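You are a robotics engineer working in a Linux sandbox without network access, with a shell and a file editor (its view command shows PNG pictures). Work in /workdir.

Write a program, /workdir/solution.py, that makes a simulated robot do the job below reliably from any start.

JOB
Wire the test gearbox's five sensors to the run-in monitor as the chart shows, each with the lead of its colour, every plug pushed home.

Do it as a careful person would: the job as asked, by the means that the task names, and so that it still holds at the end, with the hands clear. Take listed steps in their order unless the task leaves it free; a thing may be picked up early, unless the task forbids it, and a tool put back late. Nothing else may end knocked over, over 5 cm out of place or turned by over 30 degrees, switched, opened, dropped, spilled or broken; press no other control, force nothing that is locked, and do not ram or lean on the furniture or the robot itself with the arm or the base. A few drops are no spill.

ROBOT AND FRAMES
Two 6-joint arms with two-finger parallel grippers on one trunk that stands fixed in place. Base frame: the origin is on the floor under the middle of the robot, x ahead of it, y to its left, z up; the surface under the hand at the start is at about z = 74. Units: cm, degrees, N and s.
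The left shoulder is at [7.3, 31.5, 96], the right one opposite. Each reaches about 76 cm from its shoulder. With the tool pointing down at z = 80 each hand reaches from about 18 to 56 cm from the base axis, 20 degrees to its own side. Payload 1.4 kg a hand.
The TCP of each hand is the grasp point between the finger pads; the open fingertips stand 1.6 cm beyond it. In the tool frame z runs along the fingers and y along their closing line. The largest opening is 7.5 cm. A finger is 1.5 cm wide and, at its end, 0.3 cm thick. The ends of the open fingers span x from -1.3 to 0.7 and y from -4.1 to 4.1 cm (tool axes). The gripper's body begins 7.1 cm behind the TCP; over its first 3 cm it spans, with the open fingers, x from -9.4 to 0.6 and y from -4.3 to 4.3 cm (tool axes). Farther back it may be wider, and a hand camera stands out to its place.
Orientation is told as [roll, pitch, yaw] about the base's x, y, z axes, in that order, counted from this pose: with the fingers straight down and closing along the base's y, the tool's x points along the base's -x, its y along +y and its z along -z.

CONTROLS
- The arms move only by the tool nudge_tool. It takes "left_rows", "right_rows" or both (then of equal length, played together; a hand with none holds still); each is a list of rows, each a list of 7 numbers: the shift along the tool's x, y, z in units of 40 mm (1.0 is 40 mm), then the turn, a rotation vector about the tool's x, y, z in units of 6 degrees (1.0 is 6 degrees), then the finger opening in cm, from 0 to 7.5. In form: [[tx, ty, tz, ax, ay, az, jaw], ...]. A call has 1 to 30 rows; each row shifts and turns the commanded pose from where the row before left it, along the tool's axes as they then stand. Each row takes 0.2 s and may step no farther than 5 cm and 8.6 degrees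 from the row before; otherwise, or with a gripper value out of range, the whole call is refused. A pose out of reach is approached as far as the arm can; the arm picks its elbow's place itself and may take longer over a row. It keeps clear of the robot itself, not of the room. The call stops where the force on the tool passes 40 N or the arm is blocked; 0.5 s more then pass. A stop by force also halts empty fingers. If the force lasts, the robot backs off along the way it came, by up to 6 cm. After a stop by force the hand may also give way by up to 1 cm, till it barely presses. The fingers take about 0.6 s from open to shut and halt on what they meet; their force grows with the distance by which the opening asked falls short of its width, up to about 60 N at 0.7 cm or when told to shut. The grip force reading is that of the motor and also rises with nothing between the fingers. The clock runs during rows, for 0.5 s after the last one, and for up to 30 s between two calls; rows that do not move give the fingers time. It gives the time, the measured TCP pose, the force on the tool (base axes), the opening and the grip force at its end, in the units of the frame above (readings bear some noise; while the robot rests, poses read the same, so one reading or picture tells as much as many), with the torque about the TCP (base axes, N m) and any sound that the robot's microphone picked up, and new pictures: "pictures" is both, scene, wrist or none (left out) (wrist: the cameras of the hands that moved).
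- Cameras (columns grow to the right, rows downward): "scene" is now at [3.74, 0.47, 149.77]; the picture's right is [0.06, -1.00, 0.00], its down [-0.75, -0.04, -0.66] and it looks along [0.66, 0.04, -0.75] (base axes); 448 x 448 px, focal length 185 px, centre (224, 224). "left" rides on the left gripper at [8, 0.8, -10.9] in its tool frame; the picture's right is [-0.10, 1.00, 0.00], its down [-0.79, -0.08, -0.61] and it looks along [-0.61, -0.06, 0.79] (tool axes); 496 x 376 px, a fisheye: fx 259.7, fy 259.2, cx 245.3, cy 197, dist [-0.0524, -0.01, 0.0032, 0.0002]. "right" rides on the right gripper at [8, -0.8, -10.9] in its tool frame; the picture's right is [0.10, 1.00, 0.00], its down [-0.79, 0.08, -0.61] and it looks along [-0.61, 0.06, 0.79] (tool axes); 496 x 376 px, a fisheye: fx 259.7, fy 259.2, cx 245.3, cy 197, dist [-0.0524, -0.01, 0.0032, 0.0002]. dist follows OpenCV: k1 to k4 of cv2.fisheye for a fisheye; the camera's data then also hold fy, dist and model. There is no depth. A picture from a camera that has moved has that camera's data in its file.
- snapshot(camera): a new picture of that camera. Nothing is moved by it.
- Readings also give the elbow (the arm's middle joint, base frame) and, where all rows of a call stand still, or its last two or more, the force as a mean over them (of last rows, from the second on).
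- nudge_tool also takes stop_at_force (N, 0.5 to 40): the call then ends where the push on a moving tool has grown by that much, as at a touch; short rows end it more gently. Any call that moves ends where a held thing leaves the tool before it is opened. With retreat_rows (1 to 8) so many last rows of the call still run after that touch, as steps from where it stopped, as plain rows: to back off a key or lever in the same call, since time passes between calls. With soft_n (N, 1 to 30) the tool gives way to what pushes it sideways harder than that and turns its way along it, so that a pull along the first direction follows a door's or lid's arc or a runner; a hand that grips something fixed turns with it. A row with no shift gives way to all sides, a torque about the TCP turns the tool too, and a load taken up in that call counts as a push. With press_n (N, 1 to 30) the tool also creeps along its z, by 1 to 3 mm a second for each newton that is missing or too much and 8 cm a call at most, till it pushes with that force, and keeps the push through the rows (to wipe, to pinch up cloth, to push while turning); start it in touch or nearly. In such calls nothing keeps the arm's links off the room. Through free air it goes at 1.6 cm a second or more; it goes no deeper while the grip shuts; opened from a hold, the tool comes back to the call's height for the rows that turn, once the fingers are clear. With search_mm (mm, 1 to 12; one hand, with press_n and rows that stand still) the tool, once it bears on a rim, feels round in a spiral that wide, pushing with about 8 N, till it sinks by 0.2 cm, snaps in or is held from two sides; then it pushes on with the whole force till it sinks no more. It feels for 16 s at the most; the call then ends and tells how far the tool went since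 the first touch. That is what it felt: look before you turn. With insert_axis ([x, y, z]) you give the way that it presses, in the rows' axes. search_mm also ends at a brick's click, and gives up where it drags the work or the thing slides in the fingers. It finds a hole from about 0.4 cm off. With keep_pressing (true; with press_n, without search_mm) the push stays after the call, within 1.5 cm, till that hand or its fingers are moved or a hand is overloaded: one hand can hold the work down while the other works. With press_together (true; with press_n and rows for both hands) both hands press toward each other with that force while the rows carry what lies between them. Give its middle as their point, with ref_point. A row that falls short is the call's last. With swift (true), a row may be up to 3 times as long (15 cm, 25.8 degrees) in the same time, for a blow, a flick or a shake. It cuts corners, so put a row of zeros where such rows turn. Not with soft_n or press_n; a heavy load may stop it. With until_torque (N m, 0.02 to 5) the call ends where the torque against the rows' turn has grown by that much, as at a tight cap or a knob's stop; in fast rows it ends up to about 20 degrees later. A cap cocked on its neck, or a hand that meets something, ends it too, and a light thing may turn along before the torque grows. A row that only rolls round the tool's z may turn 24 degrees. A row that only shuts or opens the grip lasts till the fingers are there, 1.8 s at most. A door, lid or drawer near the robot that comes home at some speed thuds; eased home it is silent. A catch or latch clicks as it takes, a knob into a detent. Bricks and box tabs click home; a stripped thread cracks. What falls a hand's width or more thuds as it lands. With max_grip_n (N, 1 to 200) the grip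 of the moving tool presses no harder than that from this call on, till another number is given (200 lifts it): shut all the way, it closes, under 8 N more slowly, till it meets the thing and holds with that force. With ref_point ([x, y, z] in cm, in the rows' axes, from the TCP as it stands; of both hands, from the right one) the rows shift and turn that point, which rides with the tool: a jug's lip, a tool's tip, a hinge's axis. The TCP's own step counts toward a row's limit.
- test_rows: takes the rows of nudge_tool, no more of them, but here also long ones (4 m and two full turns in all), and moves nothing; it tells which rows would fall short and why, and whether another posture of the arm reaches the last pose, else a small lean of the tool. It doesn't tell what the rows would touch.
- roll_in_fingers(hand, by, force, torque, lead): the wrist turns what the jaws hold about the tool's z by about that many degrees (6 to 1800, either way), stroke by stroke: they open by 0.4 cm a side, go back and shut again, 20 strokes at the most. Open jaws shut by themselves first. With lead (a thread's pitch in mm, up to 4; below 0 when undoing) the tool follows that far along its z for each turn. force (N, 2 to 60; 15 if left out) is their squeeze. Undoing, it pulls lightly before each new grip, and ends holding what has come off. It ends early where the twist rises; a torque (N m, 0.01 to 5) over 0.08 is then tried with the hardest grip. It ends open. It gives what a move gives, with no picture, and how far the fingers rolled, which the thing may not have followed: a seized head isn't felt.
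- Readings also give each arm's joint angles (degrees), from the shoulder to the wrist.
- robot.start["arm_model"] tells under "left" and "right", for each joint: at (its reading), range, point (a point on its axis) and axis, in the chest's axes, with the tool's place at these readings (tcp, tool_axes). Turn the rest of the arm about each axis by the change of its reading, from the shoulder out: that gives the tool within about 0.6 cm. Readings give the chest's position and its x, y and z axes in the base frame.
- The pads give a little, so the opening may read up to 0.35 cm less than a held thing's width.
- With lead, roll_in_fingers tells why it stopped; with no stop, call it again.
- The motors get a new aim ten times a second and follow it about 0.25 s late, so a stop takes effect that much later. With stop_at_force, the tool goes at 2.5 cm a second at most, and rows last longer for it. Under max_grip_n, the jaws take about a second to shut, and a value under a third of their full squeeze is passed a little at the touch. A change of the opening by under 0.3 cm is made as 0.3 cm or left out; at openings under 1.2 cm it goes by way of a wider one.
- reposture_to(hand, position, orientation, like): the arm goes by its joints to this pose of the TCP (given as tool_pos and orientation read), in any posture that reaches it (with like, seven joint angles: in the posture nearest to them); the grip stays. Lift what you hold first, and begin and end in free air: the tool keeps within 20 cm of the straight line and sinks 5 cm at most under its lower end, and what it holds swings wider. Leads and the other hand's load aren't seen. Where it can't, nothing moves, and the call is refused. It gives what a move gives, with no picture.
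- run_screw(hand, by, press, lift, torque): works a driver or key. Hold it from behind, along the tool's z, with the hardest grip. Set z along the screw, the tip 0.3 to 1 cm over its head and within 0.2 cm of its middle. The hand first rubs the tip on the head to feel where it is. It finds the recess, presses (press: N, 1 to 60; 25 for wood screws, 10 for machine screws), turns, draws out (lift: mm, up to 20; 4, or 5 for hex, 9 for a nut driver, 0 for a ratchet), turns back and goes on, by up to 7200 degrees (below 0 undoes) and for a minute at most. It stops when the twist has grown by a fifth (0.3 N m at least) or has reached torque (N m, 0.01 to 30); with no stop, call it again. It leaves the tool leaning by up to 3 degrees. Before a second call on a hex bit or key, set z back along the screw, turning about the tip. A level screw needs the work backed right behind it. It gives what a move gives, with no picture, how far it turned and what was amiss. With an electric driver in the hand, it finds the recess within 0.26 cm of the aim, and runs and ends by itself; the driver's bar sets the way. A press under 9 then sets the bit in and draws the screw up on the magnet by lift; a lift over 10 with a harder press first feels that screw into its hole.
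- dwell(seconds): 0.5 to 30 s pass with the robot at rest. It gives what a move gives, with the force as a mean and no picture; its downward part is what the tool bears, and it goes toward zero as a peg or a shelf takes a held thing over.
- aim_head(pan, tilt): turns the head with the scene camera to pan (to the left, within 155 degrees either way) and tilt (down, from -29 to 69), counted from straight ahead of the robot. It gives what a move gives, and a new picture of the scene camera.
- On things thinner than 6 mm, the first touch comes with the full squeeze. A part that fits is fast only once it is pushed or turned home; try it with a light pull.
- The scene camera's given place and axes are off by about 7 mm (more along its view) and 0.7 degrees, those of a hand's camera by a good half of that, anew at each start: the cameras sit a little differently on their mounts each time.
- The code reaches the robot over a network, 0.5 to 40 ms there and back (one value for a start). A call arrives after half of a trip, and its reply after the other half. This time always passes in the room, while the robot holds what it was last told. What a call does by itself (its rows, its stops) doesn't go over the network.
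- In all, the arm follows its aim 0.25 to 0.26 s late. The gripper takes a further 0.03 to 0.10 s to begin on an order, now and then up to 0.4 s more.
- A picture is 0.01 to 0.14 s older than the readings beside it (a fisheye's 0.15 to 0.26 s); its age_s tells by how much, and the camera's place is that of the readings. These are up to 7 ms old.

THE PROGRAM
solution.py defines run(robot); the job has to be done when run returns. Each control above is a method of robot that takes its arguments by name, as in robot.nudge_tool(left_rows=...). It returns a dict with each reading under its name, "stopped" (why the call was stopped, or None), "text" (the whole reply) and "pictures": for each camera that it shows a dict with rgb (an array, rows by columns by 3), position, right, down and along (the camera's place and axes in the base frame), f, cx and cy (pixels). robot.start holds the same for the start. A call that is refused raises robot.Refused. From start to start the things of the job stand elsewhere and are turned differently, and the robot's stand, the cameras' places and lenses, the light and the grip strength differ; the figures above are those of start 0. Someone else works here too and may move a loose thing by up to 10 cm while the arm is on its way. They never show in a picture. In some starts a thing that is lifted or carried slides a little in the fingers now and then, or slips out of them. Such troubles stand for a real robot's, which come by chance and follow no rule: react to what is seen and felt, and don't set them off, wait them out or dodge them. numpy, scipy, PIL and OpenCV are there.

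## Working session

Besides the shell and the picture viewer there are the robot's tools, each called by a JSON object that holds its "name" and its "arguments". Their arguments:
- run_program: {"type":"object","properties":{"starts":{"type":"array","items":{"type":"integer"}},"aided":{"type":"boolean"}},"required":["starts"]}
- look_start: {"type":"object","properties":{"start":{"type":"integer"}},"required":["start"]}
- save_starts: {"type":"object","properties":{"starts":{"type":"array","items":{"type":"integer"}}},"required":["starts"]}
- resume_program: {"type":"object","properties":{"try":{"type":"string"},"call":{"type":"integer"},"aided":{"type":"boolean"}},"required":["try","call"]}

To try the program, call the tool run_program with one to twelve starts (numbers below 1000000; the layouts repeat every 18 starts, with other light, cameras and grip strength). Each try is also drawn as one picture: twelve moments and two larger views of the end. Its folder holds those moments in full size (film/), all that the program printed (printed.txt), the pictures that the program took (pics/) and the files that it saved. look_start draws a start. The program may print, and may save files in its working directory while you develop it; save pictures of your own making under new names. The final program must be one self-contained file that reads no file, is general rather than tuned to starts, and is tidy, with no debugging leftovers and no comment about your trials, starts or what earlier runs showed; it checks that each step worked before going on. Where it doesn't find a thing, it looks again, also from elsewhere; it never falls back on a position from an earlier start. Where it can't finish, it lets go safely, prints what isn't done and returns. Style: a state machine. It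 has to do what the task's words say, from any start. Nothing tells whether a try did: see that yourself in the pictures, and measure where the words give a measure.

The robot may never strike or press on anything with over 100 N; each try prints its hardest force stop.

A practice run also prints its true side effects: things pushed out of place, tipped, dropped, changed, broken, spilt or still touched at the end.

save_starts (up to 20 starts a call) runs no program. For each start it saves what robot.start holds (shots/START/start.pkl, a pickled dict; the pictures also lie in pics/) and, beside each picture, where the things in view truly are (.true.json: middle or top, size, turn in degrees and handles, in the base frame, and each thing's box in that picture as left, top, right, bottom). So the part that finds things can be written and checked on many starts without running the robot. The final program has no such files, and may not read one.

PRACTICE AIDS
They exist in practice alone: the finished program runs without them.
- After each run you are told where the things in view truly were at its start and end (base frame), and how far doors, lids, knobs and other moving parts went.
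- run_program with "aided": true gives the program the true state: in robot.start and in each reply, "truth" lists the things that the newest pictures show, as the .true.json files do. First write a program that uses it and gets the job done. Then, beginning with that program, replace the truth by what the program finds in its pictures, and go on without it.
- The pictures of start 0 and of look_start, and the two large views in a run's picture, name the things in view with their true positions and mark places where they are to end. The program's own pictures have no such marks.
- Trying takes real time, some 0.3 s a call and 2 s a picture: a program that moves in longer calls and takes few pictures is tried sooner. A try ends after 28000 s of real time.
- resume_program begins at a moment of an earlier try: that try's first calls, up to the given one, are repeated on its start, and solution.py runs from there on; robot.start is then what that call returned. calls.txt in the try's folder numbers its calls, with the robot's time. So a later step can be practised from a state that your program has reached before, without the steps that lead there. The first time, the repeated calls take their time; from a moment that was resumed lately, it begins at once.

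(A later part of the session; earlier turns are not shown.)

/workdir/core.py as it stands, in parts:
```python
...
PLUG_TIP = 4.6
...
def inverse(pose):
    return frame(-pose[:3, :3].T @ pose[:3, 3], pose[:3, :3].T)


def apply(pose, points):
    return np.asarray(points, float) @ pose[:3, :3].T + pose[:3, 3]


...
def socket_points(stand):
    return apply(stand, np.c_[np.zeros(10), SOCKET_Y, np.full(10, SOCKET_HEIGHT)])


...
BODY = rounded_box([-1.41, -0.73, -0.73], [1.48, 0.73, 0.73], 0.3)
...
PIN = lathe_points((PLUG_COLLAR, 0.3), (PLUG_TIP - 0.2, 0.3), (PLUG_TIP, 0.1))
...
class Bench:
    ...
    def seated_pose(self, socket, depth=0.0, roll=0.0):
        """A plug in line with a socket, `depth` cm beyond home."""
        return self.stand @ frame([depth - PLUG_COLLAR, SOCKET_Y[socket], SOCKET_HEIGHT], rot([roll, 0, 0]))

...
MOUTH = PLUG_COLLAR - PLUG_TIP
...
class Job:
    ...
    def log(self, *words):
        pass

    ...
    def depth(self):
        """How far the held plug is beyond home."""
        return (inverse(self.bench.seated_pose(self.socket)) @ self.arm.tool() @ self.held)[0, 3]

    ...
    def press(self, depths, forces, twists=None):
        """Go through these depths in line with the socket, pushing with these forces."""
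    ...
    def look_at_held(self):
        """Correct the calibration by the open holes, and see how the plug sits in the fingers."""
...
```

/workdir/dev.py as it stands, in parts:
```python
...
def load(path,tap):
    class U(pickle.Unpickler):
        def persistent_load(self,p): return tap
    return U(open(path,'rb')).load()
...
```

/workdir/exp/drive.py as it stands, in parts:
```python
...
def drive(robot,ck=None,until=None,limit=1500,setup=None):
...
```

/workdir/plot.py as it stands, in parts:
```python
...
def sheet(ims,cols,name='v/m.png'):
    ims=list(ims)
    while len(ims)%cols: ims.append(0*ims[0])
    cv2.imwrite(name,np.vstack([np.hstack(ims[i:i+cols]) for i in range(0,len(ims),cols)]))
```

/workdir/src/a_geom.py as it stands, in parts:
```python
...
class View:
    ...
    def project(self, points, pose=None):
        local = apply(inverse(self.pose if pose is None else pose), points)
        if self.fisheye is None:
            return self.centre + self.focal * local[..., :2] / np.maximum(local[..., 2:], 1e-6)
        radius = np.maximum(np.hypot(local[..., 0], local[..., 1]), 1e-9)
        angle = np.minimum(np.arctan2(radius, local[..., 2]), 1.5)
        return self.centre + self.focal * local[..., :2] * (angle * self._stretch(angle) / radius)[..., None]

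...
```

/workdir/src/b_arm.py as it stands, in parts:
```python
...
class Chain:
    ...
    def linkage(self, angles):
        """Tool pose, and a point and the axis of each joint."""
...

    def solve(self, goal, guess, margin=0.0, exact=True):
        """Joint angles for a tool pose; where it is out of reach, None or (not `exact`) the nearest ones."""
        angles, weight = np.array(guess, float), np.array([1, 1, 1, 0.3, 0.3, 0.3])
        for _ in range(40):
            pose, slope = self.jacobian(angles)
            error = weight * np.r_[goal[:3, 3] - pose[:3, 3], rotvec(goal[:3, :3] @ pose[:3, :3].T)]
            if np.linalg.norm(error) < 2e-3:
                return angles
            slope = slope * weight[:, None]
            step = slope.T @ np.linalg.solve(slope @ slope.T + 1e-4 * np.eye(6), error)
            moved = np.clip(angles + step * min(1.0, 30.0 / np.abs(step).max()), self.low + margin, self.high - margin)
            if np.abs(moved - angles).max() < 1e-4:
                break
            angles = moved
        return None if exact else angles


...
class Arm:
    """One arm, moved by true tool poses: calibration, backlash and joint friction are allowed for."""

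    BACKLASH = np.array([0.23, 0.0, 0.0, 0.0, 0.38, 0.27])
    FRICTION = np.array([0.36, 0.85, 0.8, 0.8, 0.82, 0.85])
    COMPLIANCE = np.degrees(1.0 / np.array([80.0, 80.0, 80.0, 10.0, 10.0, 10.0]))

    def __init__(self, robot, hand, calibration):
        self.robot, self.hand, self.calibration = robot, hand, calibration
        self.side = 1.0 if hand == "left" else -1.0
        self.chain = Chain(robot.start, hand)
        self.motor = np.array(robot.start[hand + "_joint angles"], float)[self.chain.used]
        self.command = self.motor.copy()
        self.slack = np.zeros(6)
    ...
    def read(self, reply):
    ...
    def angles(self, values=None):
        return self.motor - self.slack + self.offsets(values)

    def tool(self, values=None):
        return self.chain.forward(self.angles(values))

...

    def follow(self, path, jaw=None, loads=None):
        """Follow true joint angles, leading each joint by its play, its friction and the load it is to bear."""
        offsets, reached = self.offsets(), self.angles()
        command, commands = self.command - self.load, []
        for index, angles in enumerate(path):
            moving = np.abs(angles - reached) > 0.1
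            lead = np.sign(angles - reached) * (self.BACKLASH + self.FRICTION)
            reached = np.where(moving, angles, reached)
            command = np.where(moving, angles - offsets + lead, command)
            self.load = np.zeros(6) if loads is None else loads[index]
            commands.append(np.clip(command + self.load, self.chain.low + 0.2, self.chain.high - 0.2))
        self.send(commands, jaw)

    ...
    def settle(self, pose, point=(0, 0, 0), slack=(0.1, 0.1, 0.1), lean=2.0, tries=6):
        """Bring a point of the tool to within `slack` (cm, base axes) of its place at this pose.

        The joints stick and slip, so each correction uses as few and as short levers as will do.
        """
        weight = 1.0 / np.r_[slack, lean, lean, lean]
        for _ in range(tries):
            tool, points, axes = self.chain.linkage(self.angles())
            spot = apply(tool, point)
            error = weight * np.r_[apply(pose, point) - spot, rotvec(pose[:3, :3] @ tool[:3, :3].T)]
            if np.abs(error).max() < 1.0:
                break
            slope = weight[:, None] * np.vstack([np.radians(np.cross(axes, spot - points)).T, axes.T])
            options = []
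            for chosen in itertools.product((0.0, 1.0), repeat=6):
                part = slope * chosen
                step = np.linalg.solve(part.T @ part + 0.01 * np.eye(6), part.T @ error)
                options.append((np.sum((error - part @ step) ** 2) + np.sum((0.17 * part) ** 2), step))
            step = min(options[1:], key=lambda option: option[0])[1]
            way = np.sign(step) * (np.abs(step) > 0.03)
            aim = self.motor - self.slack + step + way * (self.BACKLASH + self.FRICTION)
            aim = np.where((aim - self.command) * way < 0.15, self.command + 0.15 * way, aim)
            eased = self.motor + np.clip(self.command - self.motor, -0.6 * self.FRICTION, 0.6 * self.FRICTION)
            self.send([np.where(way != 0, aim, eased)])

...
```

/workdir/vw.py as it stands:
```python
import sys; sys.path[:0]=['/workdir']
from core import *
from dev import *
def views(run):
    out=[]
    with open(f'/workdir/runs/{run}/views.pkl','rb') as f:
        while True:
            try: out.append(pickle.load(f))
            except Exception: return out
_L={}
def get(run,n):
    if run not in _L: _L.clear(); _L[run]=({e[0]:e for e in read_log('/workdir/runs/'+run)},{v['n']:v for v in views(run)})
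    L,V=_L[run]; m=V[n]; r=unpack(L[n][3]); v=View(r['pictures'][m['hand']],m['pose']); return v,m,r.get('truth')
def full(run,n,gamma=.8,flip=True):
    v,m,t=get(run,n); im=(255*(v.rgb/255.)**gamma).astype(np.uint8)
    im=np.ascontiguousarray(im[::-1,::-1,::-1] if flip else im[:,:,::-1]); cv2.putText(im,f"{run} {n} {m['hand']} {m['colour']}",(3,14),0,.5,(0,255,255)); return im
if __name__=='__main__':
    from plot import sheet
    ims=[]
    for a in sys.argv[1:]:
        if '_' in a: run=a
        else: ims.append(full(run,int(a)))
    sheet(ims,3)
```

View /workdir/start0/pics/000_scene.png

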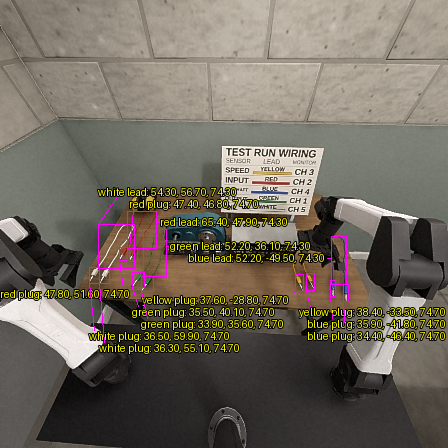

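```bash
cd /workdir && grep -h "!!" runs/024_start*/dev.txt runs/023_start0/dev.txt runs/022_start0/dev.txt | cut -c1-150; python - <<'E'
import json,glob,numpy as np
for s in range(18):
    T={}
    for f in glob.glob(f'/workdir/shots/{s}/pics/*.true.json'):
        d=json.load(open(f)); d=d if isinstance(d,list) else d.get('things',d)
        for t in d:
            if 'plug' in t['name']: T[(t['name'],tuple(t['centre']))]=t
    print(s,' '.join(f"{k[0][0]}({k[1][0]:.0f},{k[1][1]:.0f},{(t['yaw']-90)%360:.0f})" for k,t in sorted(T.items())))
E
```

```text
335 !! white, aim: the plug sits askew in the fingers
506 !! white, aim: the pin does not find its hole
559 !! white, lay_out: stopped in row 11 (left hand): the arm was blocked; the commanded pose is now the measured one
666 !! green, push: stopped in row 11 (left hand): the force on the tool passed its limit at 40 N (the readings are from after the stop); the commande
681 !! green, push_again: the fingers did not get the plug
775 !! green, push: stopped in row 12 (left hand): the force on the tool passed its limit at 40 N (the readings are from after the stop); the commande
815 !! red, take_plug: the fingers shut to 0.36 cm, so not on the plug alone
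932 !! END unplug 5 {'yellow': 1, 'red': 5, 'blue': 0, 'green': 2, 'white': 16, None: 0} 932 calls 2654 s 78 cpu
113 !! yellow, take_plug: the fingers shut to 1.78 cm, so not on the plug alone
127 !! yellow, take_plug: the fingers shut to 1.85 cm, so not on the plug alone
181 !! yellow, push: stopped in row 11 (left hand): the force on the tool passed its limit at 40 N (the readings are from after the stop); the command
204 !! yellow, take_plug: the fingers shut to 1.85 cm, so not on the plug alone
256 !! yellow, aim: the pin does not find its hole
327 !! blue, lay_out: stopped in row 13 (right hand): the arm was blocked; the commanded pose is now the measured one
644 !! white, aim: the pin does not find its hole
709 !! red, push: stopped in row 11 (left hand): the force on the tool passed its limit at 40 N (the readings are from after the stop); the commanded 
745 !! red, push: stopped in row 15 (left hand): the arm was blocked (hand on something outside); the commanded pose is now the measured one
757 !! red, push: stopped in row 15 (left hand): the arm was blocked; the commanded pose is now the measured one
788 !! green, find_plug: stopped in row 1 (left hand): the held thing left the tool; the commanded pose is now the measured one
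848 !! green, push: stopped in row 10 (left hand): the force on the tool passed its limit at 40 N (the readings are from after the stop); the commande
880 !! green, take_plug: the fingers shut to 1.96 cm, so not on the plug alone
905 !! END aim 7 {'yellow': 8, 'red': 0, 'blue': 10, 'green': 4, 'white': 3, None: 0} 905 calls 2914 s 61 cpu
78 !! yellow, take_plug: the plug does not lie as it was seen
657 !! blue, push: stopped in row 15 (right hand): the arm was blocked; the commanded pose is now the measured one
672 !! blue, push: stopped in row 15 (left hand): the arm was blocked; the commanded pose is now the measured one
686 !! blue, push: stopped in row 15 (left hand): the arm was blocked; the commanded pose is now the measured one
706 !! blue, take_plug: the fingers shut to 0.0 cm, so not on the plug alone
723 !! blue, take_plug: the fingers shut to 0.0 cm, so not on the plug alone
732 !! blue, take_plug: the plug does not lie as it was seen
749 !! blue, take_plug: the fingers shut to 0.0 cm, so not on the plug alone
758 !! blue, take_plug: the plug does not lie as it was seen
906 !! END aim 7 {'yellow': 9, 'red': 1, 'blue': 6, 'green': 5, 'white': 0, None: 0} 906 calls 2185 s 47 cpu
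165 !! white, take_plug: the fingers shut to 0.0 cm, so not on the plug alone
182 !! white, take_plug: the fingers shut to 0.0 cm, so not on the plug alone
199 !! white, take_plug: the fingers shut to 0.0 cm, so not on the plug alone
216 !! white, take_plug: the fingers shut to 0.0 cm, so not on the plug alone
233 !! white, take_plug: the fingers shut to 0.0 cm, so not on the plug alone
250 !! white, take_plug: the fingers shut to 0.0 cm, so not on the plug alone
267 !! white, take_plug: the fingers shut to 0.0 cm, so not on the plug alone
284 !! white, take_plug: the fingers shut to 0.0 cm, so not on the plug alone
301 !! white, take_plug: the fingers shut to 0.0 cm, so not on the plug alone
318 !! white, take_plug: the fingers shut to 0.0 cm, so not on the plug alone
335 !! white, take_plug: the fingers shut to 0.0 cm, so not on the plug alone
352 !! white, take_plug: the fingers shut to 0.0 cm, so not on the plug alone
369 !! green, take_plug: the fingers shut to 0.0 cm, so not on the plug alone
385 !! green, take_plug: the fingers shut to 0.0 cm, so not on the plug alone
401 !! green, take_plug: the fingers shut to 0.0 cm, so not on the plug alone
420 !! green, take_plug: the fingers shut to 0.0 cm, so not on the plug alone
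439 !! green, take_plug: the fingers shut to 0.0 cm, so not on the plug alone
458 !! green, take_plug: the fingers shut to 0.0 cm, so not on the plug alone
477 !! green, take_plug: the fingers shut to 0.0 cm, so not on the plug alone
496 !! green, take_plug: the fingers shut to 0.0 cm, so not on the plug alone
515 !! green, take_plug: the fingers shut to 0.0 cm, so not on the plug alone
534 !! green, take_plug: the fingers shut to 0.0 cm, so not on the plug alone
553 !! green, take_plug: the fingers shut to 0.0 cm, so not on the plug alone
572 !! green, take_plug: the fingers shut to 0.0 cm, so not on the plug alone
591 !! green, take_plug: the fingers shut to 0.0 cm, so not on the plug alone
610 !! green, take_plug: the fingers shut to 0.0 cm, so not on the plug alone
626 !! red, take_plug: the fingers shut to 0.0 cm, so not on the plug alone
642 !! red, take_plug: the fingers shut to 0.0 cm, so not on the plug alone
658 !! red, take_plug: the fingers shut to 0.0 cm, so not on the plug alone
674 !! red, take_plug: the fingers shut to 0.0 cm, so not on the plug alone
693 !! red, take_plug: the fingers shut to 0.0 cm, so not on the plug alone
712 !! red, take_plug: the fingers shut to 0.0 cm, so not on the plug alone
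731 !! red, take_plug: the fingers shut to 0.0 cm, so not on the plug alone
750 !! red, take_plug: the fingers shut to 0.0 cm, so not on the plug alone
769 !! red, take_plug: the fingers shut to 0.0 cm, so not on the plug alone
788 !! red, take_plug: the fingers shut to 0.0 cm, so not on the plug alone
807 !! red, take_plug: the fingers shut to 0.0 cm, so not on the plug alone
826 !! red, take_plug: the fingers shut to 0.0 cm, so not on the plug alone
845 !! red, take_plug: the fingers shut to 0.0 cm, so not on the plug alone
864 !! red, take_plug: the fingers shut to 0.0 cm, so not on the plug alone
881 !! yellow, take_plug: the fingers shut to 0.0 cm, so not on the plug alone
897 !! yellow, take_plug: the fingers shut to 0.0 cm, so not on the plug alone
902 !! END take_plug 1 {'yellow': 2, 'red': 14, 'blue': 0, 'green': 14, 'white': 14, None: 0} 902 calls 1444 s 69 cpu
67 !! yellow, take_plug: stopped in row 1 (right hand): the force on the tool passed its limit at 40 N (the readings are from after the stop); the com
84 !! yellow, take_plug: stopped in row 1 (right hand): the force on the tool passed its limit at 40 N (the readings are from after the stop); the com
101 !! yellow, take_plug: stopped in row 1 (right hand): the force on the tool passed its limit at 40 N (the readings are from after the stop); the co
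132 !! yellow, take_plug: the plug cannot be gripped as it lies
143 !! yellow, take_plug: the plug cannot be gripped as it lies
154 !! yellow, take_plug: the plug cannot be gripped as it lies
165 !! yellow, take_plug: the plug cannot be gripped as it lies
176 !! yellow, take_plug: the plug cannot be gripped as it lies
187 !! yellow, take_plug: the plug cannot be gripped as it lies
198 !! yellow, take_plug: the plug cannot be gripped as it lies
209 !! yellow, take_plug: the plug cannot be gripped as it lies
220 !! yellow, take_plug: the plug cannot be gripped as it lies
231 !! yellow, take_plug: the plug cannot be gripped as it lies
249 !! white, lay_out: the plug slipped out
262 !! white, take_plug: stopped in row 3 (left hand): the force on the tool passed its limit at 40 N (the readings are from after the stop); the comm
333 !! white, push: stopped in row 9 (left hand): the force on the tool passed its limit at 40 N (the readings are from after the stop); the commanded
347 !! white, push: stopped in row 11 (left hand): the arm was blocked; the commanded pose is now the measured one
409 !! white, push: stopped in row 8 (left hand): the arm was blocked (hand on something outside); the commanded pose is now the measured one
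429 !! blue, take_plug: stopped in row 1 (right hand): the force on the tool passed its limit at 40 N (the readings are from after the stop); the comm
470 !! blue, lay_out: the plug slipped out
539 !! blue, push: stopped in row 9 (right hand): the force on the tool passed its limit at 40 N (the readings are from after the stop); the commanded
553 !! blue, push: stopped in row 10 (right hand): the arm was blocked; the commanded pose is now the measured one
656 !! blue, push: stopped in row 9 (right hand): the arm was blocked; the commanded pose is now the measured one
671 !! blue, push: stopped in row 10 (left hand): the arm was blocked; the commanded pose is now the measured one
685 !! blue, push: stopped in row 10 (left hand): the arm was blocked; the commanded pose is now the measured one
704 !! green, take_plug: the fingers did not get the plug alone
726 !! green, take_plug: the fingers did not get the plug alone
741 !! green, take_plug: the fingers did not get the plug alone
757 !! green, take_plug: the fingers did not get the plug alone
775 !! green, take_plug: the fingers did not get the plug alone
831 !! green, push: stopped in row 10 (left hand): the arm was blocked; the commanded pose is now the measured one
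845 !! green, push: stopped in row 10 (left hand): the arm was blocked; the commanded pose is now the measured one
876 !! green, push: stopped in row 8 (left hand): the force on the tool passed its limit at 40 N (the readings are from after the stop); the commanded
881 !! green, push: the plug is not in its socket
893 !! green, take_plug: the plug is not between the fingers
908 !! green, take_plug: the plug is not between the fingers
920 !! green, take_plug: the plug is not between the fingers
932 !! green, take_plug: the plug is not between the fingers
966 !! green, push: the plug is not in its socket
978 !! green, take_plug: the plug is not between the fingers
990 !! green, take_plug: the plug is not between the fingers
999 !! red, take_plug: the plug cannot be gripped as it lies
1057 !! red, push: stopped in row 8 (left hand): the force on the tool passed its limit at 40 N (the readings are from after the stop); the commanded 
1071 !! red, push: stopped in row 11 (left hand): the arm was blocked; the commanded pose is now the measured one
0 b(34,-46,162) b(36,-42,162) g(34,36,161) g(36,40,161) r(47,47,176) r(48,52,176) w(36,55,178) w(36,60,178) y(38,-29,189) y(38,-34,189)
1 b(47,-48,181) b(48,-51,189) g(41,29,167) g(42,34,168) r(42,45,164) r(43,50,162) w(34,50,165) w(35,54,165) y(36,-36,160) y(38,-31,157)
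2 b(42,-41,209) b(44,-46,209) g(42,26,157) g(44,31,157) r(50,47,169) r(51,52,169) w(36,53,145) w(38,57,145) y(35,-20,181) y(35,-25,181)
3 b(39,-48,199) b(40,-52,199) g(46,37,182) g(47,32,184) r(35,40,159) r(38,44,155) w(47,48,160) w(50,52,160) y(36,-34,204) y(38,-39,204)
4 b(39,-43,190) b(40,-47,190) g(39,40,173) g(40,44,173) r(44,50,177) r(45,55,177) w(36,59,178) w(36,64,178) y(39,-27,209) y(41,-31,209)
5 b(43,-43,192) b(44,-48,192) g(36,25,150) g(38,29,150) r(41,48,184) r(41,44,184) w(40,54,179) w(40,59,179) y(37,-24,186) y(37,-29,186)
6 b(48,-43,211) b(50,-47,211) g(38,31,154) g(40,36,154) r(46,49,204) r(47,46,194) w(34,51,183) w(35,47,182) y(33,-26,146) y(36,-22,146)
7 b(39,-46,218) b(42,-50,218) g(35,34,173) g(36,38,173) r(36,50,196) r(38,46,196) w(47,43,169) w(48,47,169) y(42,-31,197) y(43,-36,197)
8 b(34,-42,158) b(35,-38,158) g(40,39,192) g(40,34,192) r(49,51,182) r(49,46,182) w(36,51,156) w(38,55,156) y(33,-27,206) y(35,-31,206)
9 b(41,-44,187) b(42,-48,187) g(41,30,165) g(42,34,165) r(48,44,150) r(50,48,151) w(40,53,148) w(42,57,146) y(43,-31,214) y(46,-34,209)
10 b(41,-40,211) b(44,-44,210) g(41,38,174) g(42,33,178) r(45,51,179) r(45,56,172) w(36,55,176) w(37,60,176) y(42,-23,193) y(44,-28,193)
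11 b(39,-49,161) b(41,-45,161) g(34,31,180) g(34,36,180) r(33,46,175) r(34,51,174) w(48,54,161) w(48,58,161) y(38,-34,182) y(39,-38,182)
12 b(39,-41,204) b(41,-45,204) g(38,24,164) g(40,28,164) r(37,46,166) r(38,51,166) w(35,56,176) w(36,61,176) y(48,-36,147) y(50,-32,147)
13 b(38,-48,188) b(38,-52,188) g(44,35,172) g(44,40,172) r(45,47,175) r(45,52,175) w(34,53,179) w(34,58,179) y(36,-39,176) y(36,-34,176)
14 b(47,-44,201) b(49,-48,201) g(40,26,175) g(40,31,175) r(48,44,149) r(50,48,149) w(34,52,156) w(36,57,156) y(37,-35,163) y(38,-31,163)
15 b(37,-42,199) b(38,-46,199) g(36,28,207) g(39,24,207) r(44,33,177) r(44,38,177) w(35,44,179) w(35,48,179) y(35,-35,153) y(37,-30,153)
16 b(42,-36,187) b(42,-40,187) g(37,28,162) g(39,33,162) r(41,53,213) r(44,49,213) w(33,56,172) w(34,61,172) y(39,-27,192) y(40,-31,192)
17 b(38,-48,192) b(40,-52,192) g(36,34,208) g(40,31,216) r(34,50,169) r(34,45,167) w(45,53,171) w(45,58,176) y(41,-34,230) y(44,-35,223)grep: runs/023_start0/dev.txt: No such file or directory
```

```bash
cd /workdir && cp -r src src_draft3 && python - <<'E'
import re
p='src/b_arm.py'; s=open(p).read()
s=s.replace('''    def solve(self, goal, guess''','''    def weight(self, angles):
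        """Roughly the torque (N m) that the arm's own weight puts on each joint."""
        pose, points, axes = self.linkage(angles)
        middles = np.vstack([(points[1:4] + points[2:5]) / 2, points[5], (points[5] + pose[:3, 3]) / 2])
        forces = np.outer([1.2, 1.0, 0.4, 0.4, 0.7], [0, 0, -9.8]) / 100.0
        return np.array([np.cross(middles[first:] - point, forces[first:]).sum(0) @ axis
                         for first, point, axis in zip((0, 0, 1, 2, 3, 4), points, axes)])

    def solve(self, goal, guess''')
s=s.replace('''    FRICTION = np.array([0.36, 0.85, 0.8, 0.8, 0.82, 0.85])
''','''    FRICTION = np.array([0.4, 0.28, 0.79, 0.65, 0.73, 0.8])
    FRICTION_BY_WEIGHT = np.array([0.0, 0.12, 0.02, 0.27, 0.72, 0.0])
    SAG_BY_WEIGHT = np.array([0.0, 0.025, 0.02, 0.26, 0.39, 0.0])
''')
s=s.replace('''    def follow(self, path''','''    def drag(self, angles):
        """How far friction holds each joint back, and how far it sags (degrees)."""
        weight = self.chain.weight(angles)
        return self.FRICTION + self.FRICTION_BY_WEIGHT * np.abs(weight), self.SAG_BY_WEIGHT * weight

    def follow(self, path''')
s=s.replace('''            lead = np.sign(angles - reached) * (self.BACKLASH + self.FRICTION)
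''','''            friction, sag = self.drag(angles)
            lead = np.sign(angles - reached) * (self.BACKLASH + friction) - sag
''')
s=s.replace('''            aim = self.motor - self.slack + step + way * (self.BACKLASH + self.FRICTION)
''','''            friction, sag = self.drag(self.angles())
            aim = self.motor - self.slack + step + way * (self.BACKLASH + friction) - sag
''')
s=s.replace('''            eased = self.motor + np.clip(self.command - self.motor, -0.6 * self.FRICTION, 0.6 * self.FRICTION)
''','''            eased = self.motor - sag + np.clip(self.command - self.motor + sag, -0.6 * friction, 0.6 * friction)
''')
open(p,'w').write(s)
E
./build.sh; ls runs/024_start0/ck | head -20; python - <<'E'
import sys; sys.path[:0]=['/workdir']
from core import *
from dev import *
job=load('runs/024_start0/ck/0135_enter.pkl',None); a=job.arm
print(a.chain.weight(a.angles()),a.drag(a.angles()))
E
cat > exp/e16.py <<'E'
from core import *
from drive import *
def run(robot):
    def setup(job):
        arm=job.arm; b=job.bench
        def P(*w): job.log(*w)
        def err():
            tip=apply(job.held,[PLUG_TIP,0,0])
            return apply(inverse(b.seated_pose(job.socket,MOUTH))@arm.tool(),tip)-[PLUG_TIP,0,0]
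        def stroke(end,run_up,step):
            d0=job.depth(); s=MOUTH+end-run_up
            back=list(np.linspace(d0,s,int(abs(d0-s)/0.8)+2)[1:])
            n=int(round(run_up/step))
            ds=back+[s]+list(np.linspace(s,MOUTH+end,n+1)[1:])
            job.press(ds,[0]*len(ds))
        for socket in (7,3):
            if socket!=7:
                job.socket=socket; job.aims=0; job.aim()
            for run_up,step in ((1.0,0.25),(1.0,0.5),(2.4,0.3),(2.4,0.8)):
                job.offset=np.zeros(3)
                for k in range(6):
                    end=-0.7-0.6*(k>=4)
                    stroke(end,run_up,step); e=err()-[end,0,0]
                    P('stroke',socket,run_up,step,k,'off',job.offset,'err',e,'raw',e-job.offset,arm.force)
                    if k in(0,2): job.offset=job.offset-e
        job.state=None
    drive(robot,ck='024_start0/ck/0135_enter.pkl',setup=setup)
E
cat > solution.py <<'E'
import sys
sys.path[:0]=['/workdir','/workdir/exp']
from e16 import run
E
```

```text
0000_read_chart.pkl
0002_calibrate.pkl
0055_choose_lead.pkl
0055_find_plug.pkl
0061_take_plug.pkl
0071_lay_out.pkl
0077_find_plug.pkl
0081_take_plug.pkl
0097_lay_out.pkl
0101_aim.pkl
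0104_enter.pkl
0108_push.pkl
0113_find_plug.pkl
0122_take_plug.pkl
0132_aim.pkl
0135_enter.pkl
0140_enter.pkl
0144_enter.pkl
0149_enter.pkl
0157_enter.pkl
[ 0.   11.68  5.1   0.7  -0.37  0.  ] (array([0.4 , 1.68, 0.89, 0.84, 1.  , 0.8 ]), array([ 0.  ,  0.29,  0.1 ,  0.18, -0.15,  0.  ]))
```

{"name": "resume_program", "arguments": {"try": "024_start0", "call": 135, "aided": true}}

```text
start 0: the program ran to its end; ended at 339 s after 51 calls; force stops 0; side effects: rig yellow lead a is still touched; picture: runs/027_start0/film.png
truly, at the start (base frame, cm): yellow lead middle [55.6, -32.2, 74.3]; yellow plug middle [37.6, -28.8, 74.7], turned -81.0 degrees; yellow plug middle [38.4, -33.5, 74.7], turned -81.0 degrees; red lead middle [65.4, 47.9, 74.3]; red plug middle [47.8, 51.6, 74.7], turned -94.0 degrees; red plug middle [47.4, 46.8, 74.7], turned -94.0 degrees; blue lead middle [52.2, -49.5, 74.3]; blue plug middle [35.9, -41.8, 74.7], turned -108.0 degrees; blue plug middle [34.4, -46.4, 74.7], turned -108.0 degrees; green lead middle [52.2, 36.1, 74.3]; green plug middle [35.5, 40.1, 74.7], turned -109.0 degrees; green plug middle [33.9, 35.6, 74.7], turned -109.0 degrees; white lead middle [54.3, 56.7, 74.3]; white plug middle [36.5, 59.9, 74.7], turned -92.0 degrees; white plug middle [36.3, 55.1, 74.7], turned -92.0 degrees
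truly, at the end (base frame, cm): yellow lead middle [37.8, 15.2, 76.7]; yellow plug middle [43.9, 11.5, 79.0], turned 13.0 degrees; yellow plug middle [48.0, 27.8, 79.0], turned -90.0 degrees; red lead middle [65.4, 47.9, 74.3]; red plug middle [47.8, 51.6, 74.7], turned -94.0 degrees; red plug middle [47.4, 46.8, 74.7], turned -94.0 degrees; blue lead middle [52.2, -49.5, 74.3]; blue plug middle [35.9, -41.8, 74.7], turned -108.0 degrees; blue plug middle [34.4, -46.4, 74.7], turned -108.0 degrees; green lead middle [52.2, 36.1, 74.3]; green plug middle [35.5, 40.1, 74.7], turned -109.0 degrees; green plug middle [33.9, 35.6, 74.7], turned -109.0 degrees; white lead middle [54.3, 56.7, 74.3]
186 END None 1 {'yellow': 1, 'red': 0, 'blue': 0, 'green': 0, 'white': 0, None: 0} 186 calls 0 s 1 cpu
```

```bash
cd /workdir && cat runs/027_start0/dev.txt | cut -c1-170
```

```text
136 stroke 7 1.00 0.25 0 off [0. 0. 0.] err [-0.16 -0.07  0.1 ] raw [-0.16 -0.07  0.1 ] [-2.2  5.6  0.6]
137 stroke 7 1.00 0.25 1 off [ 0.16  0.07 -0.1 ] err [ 0.04  0.02 -0.07] raw [-0.12 -0.05  0.03] [-4.3  5.  -0.1]
138 stroke 7 1.00 0.25 2 off [ 0.16  0.07 -0.1 ] err [ 0.12  0.09 -0.08] raw [-0.04  0.02  0.02] [-3.6  4.8 -0.2]
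139 stroke 7 1.00 0.25 3 off [ 0.04 -0.02 -0.02] err [ 0.07  0.17 -0.19] raw [ 0.03  0.19 -0.16] [-2.8  4.5  0.7]
140 stroke 7 1.00 0.25 4 off [ 0.04 -0.02 -0.02] err [ 0.19  0.14 -0.03] raw [ 0.15  0.16 -0.  ] [-2.7  4.3  0.4]
141 stroke 7 1.00 0.25 5 off [ 0.04 -0.02 -0.02] err [ 0.17  0.18 -0.04] raw [ 0.12  0.2  -0.02] [-3.   4.8 -0.5]
142 stroke 7 1.00 0.50 0 off [0. 0. 0.] err [-0.01  0.18  0.08] raw [-0.01  0.18  0.08] [-3.9  5.   0.9]
143 stroke 7 1.00 0.50 1 off [ 0.01 -0.18 -0.08] err [ 0.19 -0.12 -0.02] raw [0.18 0.07 0.06] [-2.5  5.3  0.4]
144 stroke 7 1.00 0.50 2 off [ 0.01 -0.18 -0.08] err [ 0.1   0.02 -0.01] raw [0.09 0.2  0.06] [-3.1  4.9  0.1]
145 stroke 7 1.00 0.50 3 off [-0.09 -0.2  -0.06] err [0.09 0.04 0.09] raw [0.18 0.24 0.15] [-2.1  4.4  1. ]
146 stroke 7 1.00 0.50 4 off [-0.09 -0.2  -0.06] err [ 0.07  0.08 -0.01] raw [0.16 0.28 0.06] [-2.9  4.8  0.2]
147 stroke 7 1.00 0.50 5 off [-0.09 -0.2  -0.06] err [ 0.02 -0.03  0.04] raw [0.11 0.18 0.11] [-2.1  4.7  0.3]
148 stroke 7 2.40 0.30 0 off [0. 0. 0.] err [-0.25 -0.06  0.05] raw [-0.25 -0.06  0.05] [-3.3  3.6  0.6]
149 stroke 7 2.40 0.30 1 off [ 0.25  0.06 -0.05] err [ 0.12 -0.07  0.19] raw [-0.13 -0.14  0.24] [-3.7  4.5 -1. ]
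150 stroke 7 2.40 0.30 2 off [ 0.25  0.06 -0.05] err [ 0.17 -0.07  0.15] raw [-0.08 -0.14  0.2 ] [-3.1  4.2 -0.1]
151 stroke 7 2.40 0.30 3 off [ 0.08  0.14 -0.2 ] err [ 0.09  0.05 -0.09] raw [ 0.01 -0.09  0.11] [-2.   4.7 -0.3]
152 stroke 7 2.40 0.30 4 off [ 0.08  0.14 -0.2 ] err [0.48 0.31 0.04] raw [0.4  0.17 0.24] [-2.8  2.8  1.1]
153 stroke 7 2.40 0.30 5 off [ 0.08  0.14 -0.2 ] err [ 0.3   0.34 -0.09] raw [0.23 0.21 0.11] [-3.1  4.1  0.4]
154 stroke 7 2.40 0.80 0 off [0. 0. 0.] err [ 0.19 -0.11  0.22] raw [ 0.19 -0.11  0.22] [-2.8  5.2 -0.3]
155 stroke 7 2.40 0.80 1 off [-0.19  0.11 -0.22] err [ 0.    0.18 -0.26] raw [ 0.19  0.06 -0.04] [-3.4  4.6  0.3]
156 stroke 7 2.40 0.80 2 off [-0.19  0.11 -0.22] err [ 0.01  0.17 -0.17] raw [0.2  0.05 0.04] [-3.4  5.4 -0.1]
157 stroke 7 2.40 0.80 3 off [-0.2  -0.05 -0.04] err [ 0.06  0.09 -0.11] raw [ 0.25  0.15 -0.06] [-3.2  5.2  0. ]
158 stroke 7 2.40 0.80 4 off [-0.2  -0.05 -0.04] err [ 0.26  0.16 -0.01] raw [0.46 0.21 0.03] [-3.3  5.3  0.8]
159 stroke 7 2.40 0.80 5 off [-0.2  -0.05 -0.04] err [ 0.09  0.41 -0.02] raw [0.29 0.46 0.02] [-3.5  4.9  0.8]
162 held [5,6,4,7,3,2,1] 1.40 0.76 [-0.11 -0.    0.03] 0.49 <41.0,11.0,77.73,-2>  T [40.9, 11.5, 77.7]/52/91 [48.0, 27.8, 79.0]/-180/90
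163 stroke 3 1.00 0.25 0 off [0. 0. 0.] err [ 0.07 -0.13  0.28] raw [ 0.07 -0.13  0.28] [-3.   1.3  1. ]
164 stroke 3 1.00 0.25 1 off [-0.07  0.13 -0.28] err [-0.07 -0.03 -0.09] raw [ 0.01 -0.16  0.19] [-2.9  1.4  0.6]
165 stroke 3 1.00 0.25 2 off [-0.07  0.13 -0.28] err [-0.09 -0.01 -0.05] raw [-0.02 -0.14  0.24] [-2.1  1.4  1.1]
166 stroke 3 1.00 0.25 3 off [ 0.02  0.14 -0.24] err [ 0.13 -0.15  0.12] raw [ 0.11 -0.3   0.36] [-2.   1.4  1.1]
167 stroke 3 1.00 0.25 4 off [ 0.02  0.14 -0.24] err [0.11 0.1  0.03] raw [ 0.1  -0.04  0.26] [-3.   1.   1.1]
168 stroke 3 1.00 0.25 5 off [ 0.02  0.14 -0.24] err [0.09 0.07 0.05] raw [ 0.07 -0.07  0.29] [-2.3  0.6  0.7]
169 stroke 3 1.00 0.50 0 off [0. 0. 0.] err [-0.02 -0.17  0.3 ] raw [-0.02 -0.17  0.3 ] [-2.5  0.3  1.5]
170 stroke 3 1.00 0.50 1 off [ 0.02  0.17 -0.3 ] err [ 0.11 -0.02 -0.02] raw [ 0.09 -0.19  0.27] [-2.9  1.2  0.9]
171 stroke 3 1.00 0.50 2 off [ 0.02  0.17 -0.3 ] err [ 0.24 -0.1   0.12] raw [ 0.22 -0.27  0.42] [-2.1  0.9  1.1]
172 stroke 3 1.00 0.50 3 off [-0.22  0.27 -0.42] err [-0.21  0.19 -0.12] raw [ 0.   -0.08  0.3 ] [-2.3  1.4  0.9]
173 stroke 3 1.00 0.50 4 off [-0.22  0.27 -0.42] err [-0.02  0.31 -0.12] raw [0.2  0.04 0.3 ] [-2.1  0.5  1.9]
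174 stroke 3 1.00 0.50 5 off [-0.22  0.27 -0.42] err [-0.01  0.1  -0.09] raw [ 0.2  -0.17  0.33] [-2.8  0.7  0.4]
175 stroke 3 2.40 0.30 0 off [0. 0. 0.] err [ 0.07 -0.34  0.26] raw [ 0.07 -0.34  0.26] [-3.5  1.4  0.6]
176 stroke 3 2.40 0.30 1 off [-0.07  0.34 -0.26] err [-0.14 -0.08 -0.03] raw [-0.08 -0.42  0.22] [-2.9  1.4  0.5]
177 stroke 3 2.40 0.30 2 off [-0.07  0.34 -0.26] err [-0.09  0.   -0.01] raw [-0.02 -0.34  0.24] [-2.3  1.8  1.4]
178 stroke 3 2.40 0.30 3 off [ 0.02  0.34 -0.24] err [ 0.09 -0.04  0.05] raw [ 0.07 -0.38  0.29] [-2.6  1.2  1. ]
179 stroke 3 2.40 0.30 4 off [ 0.02  0.34 -0.24] err [0.12 0.26 0.08] raw [ 0.1  -0.08  0.32] [-1.9  0.1  1.5]
180 stroke 3 2.40 0.30 5 off [ 0.02  0.34 -0.24] err [ 0.05  0.08 -0.03] raw [ 0.03 -0.27  0.21] [-3.   1.   0.1]
181 stroke 3 2.40 0.80 0 off [0. 0. 0.] err [ 0.07 -0.32  0.3 ] raw [ 0.07 -0.32  0.3 ] [-2.3  0.4  0.5]
182 stroke 3 2.40 0.80 1 off [-0.07  0.32 -0.3 ] err [-0.12  0.1  -0.03] raw [-0.05 -0.23  0.26] [-2.5  0.5  0.5]
183 stroke 3 2.40 0.80 2 off [-0.07  0.32 -0.3 ] err [-0.14  0.19 -0.04] raw [-0.07 -0.14  0.26] [-3.1  1.8  0.6]
184 stroke 3 2.40 0.80 3 off [ 0.07  0.14 -0.26] err [ 0.07  0.05 -0.08] raw [-0.   -0.08  0.18] [-2.   0.8  0.7]
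185 stroke 3 2.40 0.80 4 off [ 0.07  0.14 -0.26] err [ 0.09  0.1  -0.11] raw [ 0.02 -0.03  0.15] [-3.1  1.   1. ]
186 stroke 3 2.40 0.80 5 off [ 0.07  0.14 -0.26] err [ 0.14  0.07 -0.11] raw [ 0.07 -0.07  0.15] [-3.   1.2  0.8]
186 !! END None 1 {'yellow': 1, 'red': 0, 'blue': 0, 'green': 0, 'white': 0, None: 0} 186 calls 0 s 1 cpu
```

```bash
cd /workdir && cat > exp/e17.py <<'E'
from core import *
from drive import *
def run(robot):
    def setup(job):
        arm=job.arm; b=job.bench
        def P(*w): job.log(*w)
        def err():
            tip=apply(job.held,[PLUG_TIP,0,0])
            return apply(inverse(b.seated_pose(job.socket,MOUTH))@arm.tool(),tip)-[PLUG_TIP,0,0]
        def stroke(end,run_up=1.0,step=0.33):
            d0=job.depth(); s=MOUTH+end-run_up
            back=list(np.linspace(d0,s,int(abs(d0-s)/0.6)+2)[1:])
            n=int(round(run_up/step))
            ds=back+[s]+list(np.linspace(s,MOUTH+end,n+1)[1:])
            job.press(ds,[0]*len(ds))
        for socket in (7,3,9,5):
            job.socket=socket; job.aims=0
            if socket!=7: job.aim()
            for target in ((0,0),(0,0),(.2,0),(-.2,0),(0,.2),(0,-.2),(.35,0),(0,.35),(0,-.35),(0,0)):
                t=np.array([0,*target]); job.offset=t.copy()
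                stroke(-0.6); e0=err()-[-0.6,0,0]-t; job.offset=job.offset-e0
                stroke(0.2); e1=err(); f1=arm.force
                job.press(MOUTH+np.array([0.5,0.8,1.1,1.4,1.6]),[0,0,1.5,3,4]); e2=err(); f2=arm.force
                job.look_at_held(); e3=err()
                P('TRY',socket,target,'reh',e0,'mouth',e1,f1,'on',e2,f2,'seen',e3,'IN' if e3[0]>.6 else 'OUT')
                job.offset=np.zeros(3)
                job.press(MOUTH+np.array([.8,0.3,-0.3,-1,-2,-3]),[0,-2,-2,0,0,0])
                job.look_at_held()
        job.state=None
    drive(robot,ck='024_start0/ck/0135_enter.pkl',setup=setup)
E
sed -i 's/e16/e17/' solution.py
```

```text
(no output)
```

{"name": "resume_program", "arguments": {"try": "024_start0", "call": 135, "aided": true}}

```text
start 0: the program crashed; ended at 321 s after 81 calls; force stops 1, the hardest at 49 N; side effects: rig yellow lead a is still touched; picture: runs/028_start0/film.png
truly, at the start (base frame, cm): yellow lead middle [55.6, -32.2, 74.3]; yellow plug middle [37.6, -28.8, 74.7], turned -81.0 degrees; yellow plug middle [38.4, -33.5, 74.7], turned -81.0 degrees; red lead middle [65.4, 47.9, 74.3]; red plug middle [47.8, 51.6, 74.7], turned -94.0 degrees; red plug middle [47.4, 46.8, 74.7], turned -94.0 degrees; blue lead middle [52.2, -49.5, 74.3]; blue plug middle [35.9, -41.8, 74.7], turned -108.0 degrees; blue plug middle [34.4, -46.4, 74.7], turned -108.0 degrees; green lead middle [52.2, 36.1, 74.3]; green plug middle [35.5, 40.1, 74.7], turned -109.0 degrees; green plug middle [33.9, 35.6, 74.7], turned -109.0 degrees; white lead middle [54.3, 56.7, 74.3]; white plug middle [36.5, 59.9, 74.7], turned -92.0 degrees; white plug middle [36.3, 55.1, 74.7], turned -92.0 degrees
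truly, at the end (base frame, cm): yellow lead middle [38.2, 7.2, 77.6]; yellow plug middle [46.3, -13.3, 79.1], turned 76.0 degrees; red lead middle [65.4, 47.9, 74.3]; red plug middle [47.8, 51.6, 74.7], turned -94.0 degrees; red plug middle [47.4, 46.8, 74.7], turned -94.0 degrees; blue lead middle [52.2, -49.5, 74.3]; blue plug middle [35.9, -41.8, 74.7], turned -108.0 degrees; blue plug middle [34.4, -46.4, 74.7], turned -108.0 degrees; green lead middle [52.2, 36.1, 74.3]; green plug middle [35.5, 40.1, 74.7], turned -109.0 degrees; white lead middle [54.3, 56.7, 74.3]; white plug middle [36.5, 59.9, 74.7], turned -92.0 degrees; white plug middle [36.3, 55.1, 74.7], turned -92.0 degrees
Traceback (most recent call last):
  File "/workdir/exp/e17.py", line 30, in run
    drive(robot,ck='024_start0/ck/0135_enter.pkl',setup=setup)
    ~~~~~^^^^^^^^^^^^^^^^^^^^^^^^^^^^^^^^^^^^^^^^^^^^^^^^^^^^^
  File "/workdir/exp/drive.py", line 37, in drive
    if setup: setup(job)
              ~~~~~^^^^^
  File "/workdir/exp/e17.py", line 18, in setup
    if socket!=7: job.aim()
                  ~~~~~~~^^
  File "/workdir/core.py", line 1435, in aim
    self.travel(pose, step=3.0)
    ~~~~~~~~~~~^^^^^^^^^^^^^^^^
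  File "/workdir/core.py", line 1105, in travel
    return arm.follow(path, jaw)
           ~~~~~~~~~~^^^^^^^^^^^
  File "/workdir/core.py", line 440, in follow
    self.send(commands, jaw)
    ~~~~~~~~~^^^^^^^^^^^^^^^
  File "/workdir/core.py", line 414, in send
    raise Setback("the plug slipped out" if lost else reply["stopped"])
core.Setback: stopped in row 8 (left hand): the force on the tool passed its limit at 49 N (the readings are from after the stop); the commanded pose is now the measured one
```

```bash
cd /workdir && grep "TRY\|!!" runs/028_start0/dev.txt | cut -c1-220; grep held runs/028_start0/dev.txt | cut -c1-140 | head -30
```

```text
140 TRY 7 [0,0] reh [-0.1   0.01 -0.01] mouth [ 0.15  0.08 -0.  ] [-3.9  4.5  0.3] on [0.43 0.18 0.06] [-11.5   6.9   3.5] seen [-0.23 -0.05 -0.33] OUT
148 TRY 7 [0,0] reh [-0.04  0.03  0.03] mouth [ 0.27  0.09 -0.  ] [-3.   5.7  0.6] on [0.86 0.23 0.05] [-10.1   4.3   1.5] seen [ 0.6  -0.   -0.05] OUT
156 TRY 7 [0.20,0] reh [-0.15 -0.09  0.12] mouth [-0.12  0.1  -0.09] [-3.8  3.6 -0.5] on [0.74 0.19 0.  ] [-10.8   5.1   2.5] seen [ 0.53 -0.03 -0.05] OUT
164 TRY 7 [-0.20,0] reh [ 0.58  0.07 -0.06] mouth [-0.37  0.01 -0.16] [-2.7  5.3  0.9] on [ 0.49  0.03 -0.04] [-8.4  4.3  1. ] seen [ 0.47 -0.03 -0.05] OUT
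172 TRY 7 [0,0.20] reh [-0.01 -0.01 -0.02] mouth [-0.16  0.05  0.04] [-2.4  4.3 -0.8] on [0.79 0.17 0.06] [-9.8  5.9  2.1] seen [ 0.59 -0.04 -0.05] OUT
180 TRY 7 [0,-0.20] reh [ 1.02 -0.05  0.01] mouth [ 0.43 -0.03 -0.23] [ 1.9  2.6 -2. ] on [ 0.6   0.15 -0.09] [-6.5  4.6  0.7] seen [ 0.41 -0.03 -0.05] OUT
188 TRY 7 [0.35,0] reh [-0.14 -0.03  0.07] mouth [0.07 0.11 0.01] [-3.8  4.1  0.4] on [0.87 0.2  0.07] [-9.6  4.2  2.5] seen [ 0.6  -0.05 -0.06] IN
196 TRY 7 [0,0.35] reh [ 0.46 -0.06 -0.39] mouth [-0.5   0.24  0.42] [-3.5  5.   0.1] on [-0.37  0.09  0.37] [-11.2   4.    2.5] seen [-0.61 -0.13  0.4 ] OUT
204 TRY 7 [0,-0.35] reh [-0.12  0.03 -0.  ] mouth [-0.61  0.02 -0.47] [-4.7  4.3 -0.1] on [-0.33  0.06 -0.92] [-12.5   3.9   3.6] seen [-0.55 -0.19 -1.04] OUT
212 TRY 7 [0,0] reh [-0.1  -0.01  0.1 ] mouth [-0.4  -0.09 -0.05] [-5.2  6.   1.7] on [1.3 0.1 0.1] [-9.1  5.3  1.5] seen [ 1.12 -0.07 -0.02] IN
140 held [4,5,6,8,9] 1.40 0.87 [-0.25  0.03  0.05] 2.31 <44.5,-13.9,78.89,-3>  T [45.0, -13.4, 78.9]/-116/87 [48.0, 27.8, 79.0]/-180/90
143 held [6,5,7,8,4,9,3] 1.40 0.84 [-0.25  0.    0.07] 0.67 <41.5,-13.6,78.59,-2>  T [42.4, -13.2, 78.5]/71/92 [48.0, 27.8, 79.0]/-180/90
148 held [5,6,4,8,9] 1.40 0.83 [-0.05 -0.    0.01] 0.05 <45.3,-13.9,79.00,-2>  T [46.2, -13.4, 78.9]/-237/91 [48.0, 27.8, 79.0]/-180/90
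151 held [6,5,7,8,4,9,3] 1.40 0.81 [-0.03 -0.    0.01] 0.54 <41.8,-13.7,78.75,-1>  T [42.8, -13.2, 78.6]/75/93 [48.0, 27.8, 79.0]/-180/90
156 held [5,6,4,8,9] 1.40 0.82 [ 0. -0. -0.] -0.39 <45.2,-13.9,78.99,-3>  T [46.1, -13.4, 78.9]/-261/92 [48.0, 27.8, 79.0]/-180/90
159 held [5,6,4] 1.40 0.82 [-0.03  0.    0.01] 0.34 <44.8,-14.1,78.92,-0>  T [46.1, -13.5, 78.8]/48/94 [48.0, 27.8, 79.0]/-180/90
164 held [8,9,6,5,4] 1.40 0.83 [ 0.02  0.   -0.  ] 0.07 <45.1,-13.9,79.00,-2>  T [46.1, -13.4, 78.9]/-245/92 [48.0, 27.8, 79.0]/-180/90
167 held [6,5,7,8,4,9,3] 1.40 0.83 [-0.   -0.01  0.  ] -0.23 <41.7,-13.7,78.88,-1>  T [42.7, -13.3, 78.8]/80/93 [48.0, 27.8, 79.0]/-180/90
172 held [5,6,4,8,9] 1.40 0.82 [-0.  0. -0.] 0.22 <45.3,-13.9,79.02,-2>  T [46.2, -13.4, 78.9]/-232/91 [48.0, 27.8, 79.0]/-180/90
175 held [5,6,4,8,9] 1.40 0.84 [-0.04  0.    0.01] 1.24 <45.1,-14.0,78.89,-0>  T [46.1, -13.5, 78.8]/45/94 [48.0, 27.8, 79.0]/-180/90
180 held [5,6,4,8,9] 1.40 0.84 [ 0.02 -0.   -0.01] -0.39 <45.1,-13.9,78.96,-2>  T [46.0, -13.4, 78.9]/77/92 [48.0, 27.8, 79.0]/-180/90
183 held [6,5,7,8,4,9,3] 1.40 0.79 [ 0.03 -0.   -0.01] -0.64 <41.6,-13.7,78.80,-1>  T [42.6, -13.3, 78.7]/81/93 [48.0, 27.8, 79.0]/-180/90
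188 held [5,6,4,8,9] 1.40 0.82 [-0.03  0.    0.02] 0.83 <45.3,-13.9,79.02,-2>  T [46.2, -13.4, 79.0]/-249/91 [48.0, 27.8, 79.0]/-180/90
191 held [4,5,6] 1.40 0.81 [-0.04  0.01 -0.  ] 0.46 <44.8,-14.1,78.92,-1>  T [46.2, -13.5, 78.8]/44/94 [48.0, 27.8, 79.0]/-180/90
196 held [5,6,4,8,9] 1.40 0.80 [ 0.02 -0.01  0.01] -0.04 <44.1,-13.9,79.50,-3>  T [45.0, -13.5, 79.4]/-188/90 [48.0, 27.8, 79.0]/-180/90
199 held [5,6,4,7,3,8,9] 1.40 0.81 [-0.01 -0.    0.  ] 0.00 <41.8,-13.6,78.75,-1>  T [42.9, -13.2, 78.6]/79/92 [48.0, 27.8, 79.0]/-180/90
204 held [5,6,4,7,3,8,9] 1.40 0.83 [ 0.04 -0.01 -0.01] 0.21 <44.1,-14.0,78.11,-3>  T [45.0, -13.5, 78.0]/-166/89 [48.0, 27.8, 79.0]/-180/90
207 held [5,6,4,3,8,9] 1.40 0.81 [-0.   -0.    0.01] -0.35 <41.7,-13.6,78.75,-1>  T [42.7, -13.2, 78.6]/-268/92 [48.0, 27.8, 79.0]/-180/90
212 held [5,6,4,8,9] 1.40 0.78 [-0.01  0.   -0.  ] 0.17 <45.8,-13.9,79.03,-2>  T [46.7, -13.4, 79.0]/-238/91 [48.0, 27.8, 79.0]/-180/90
215 held [5,4] 1.43 0.81 [ 0.    0.   -0.02] 1.91 <45.3,-14.1,79.01,-1>  T [46.7, -13.4, 78.9]/28/92 [48.0, 27.8, 79.0]/-180/90
```

```bash
cd /workdir && cat > hv.py <<'E'
import sys; sys.path[:0]=['/workdir']
from vw import *
from plot import sheet
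def crop(run,n,Z=6,W=40,ov=True):
    v,m,t=get(run,n); plug=m['tool']@m['held']; c=v.project(plug[:3,3]).round().astype(int)
    im=cv2.getRectSubPix(v.rgb,(2*W+1,2*W+1),(float(c[0]),float(c[1]))); im=(255*(im/255.)**.7).astype(np.uint8)
    im=np.ascontiguousarray(cv2.resize(im,None,fx=Z,fy=Z,interpolation=cv2.INTER_CUBIC)[:,:,::-1])
    P=lambda p:((v.project(p)-c+W+.5)*Z).astype(np.int32)
    if ov:
        for part,col in((BODY,(0,255,0)),(PIN,(255,0,255))): cv2.polylines(im,[cv2.convexHull(P(apply(plug,part)))],True,col,1)
        for s in socket_points(m['stand']): cv2.circle(im,tuple(P(s)),3,(0,0,255),-1)
    im=np.ascontiguousarray(im[::-1,::-1]); cv2.putText(im,f'{run} {n}',(3,14),0,.5,(0,255,255)); return im
if __name__=='__main__':
    ims=[]
    for a in sys.argv[1:]:
        if '_' in a: run=a
        else: ims.append(crop(run,abs(int(a)),ov=int(a)>0))
    sheet(ims,3)
E
python hv.py 024_start0 135 -135 028_start0 140 143 148 -151
```

```text
(no output)
```

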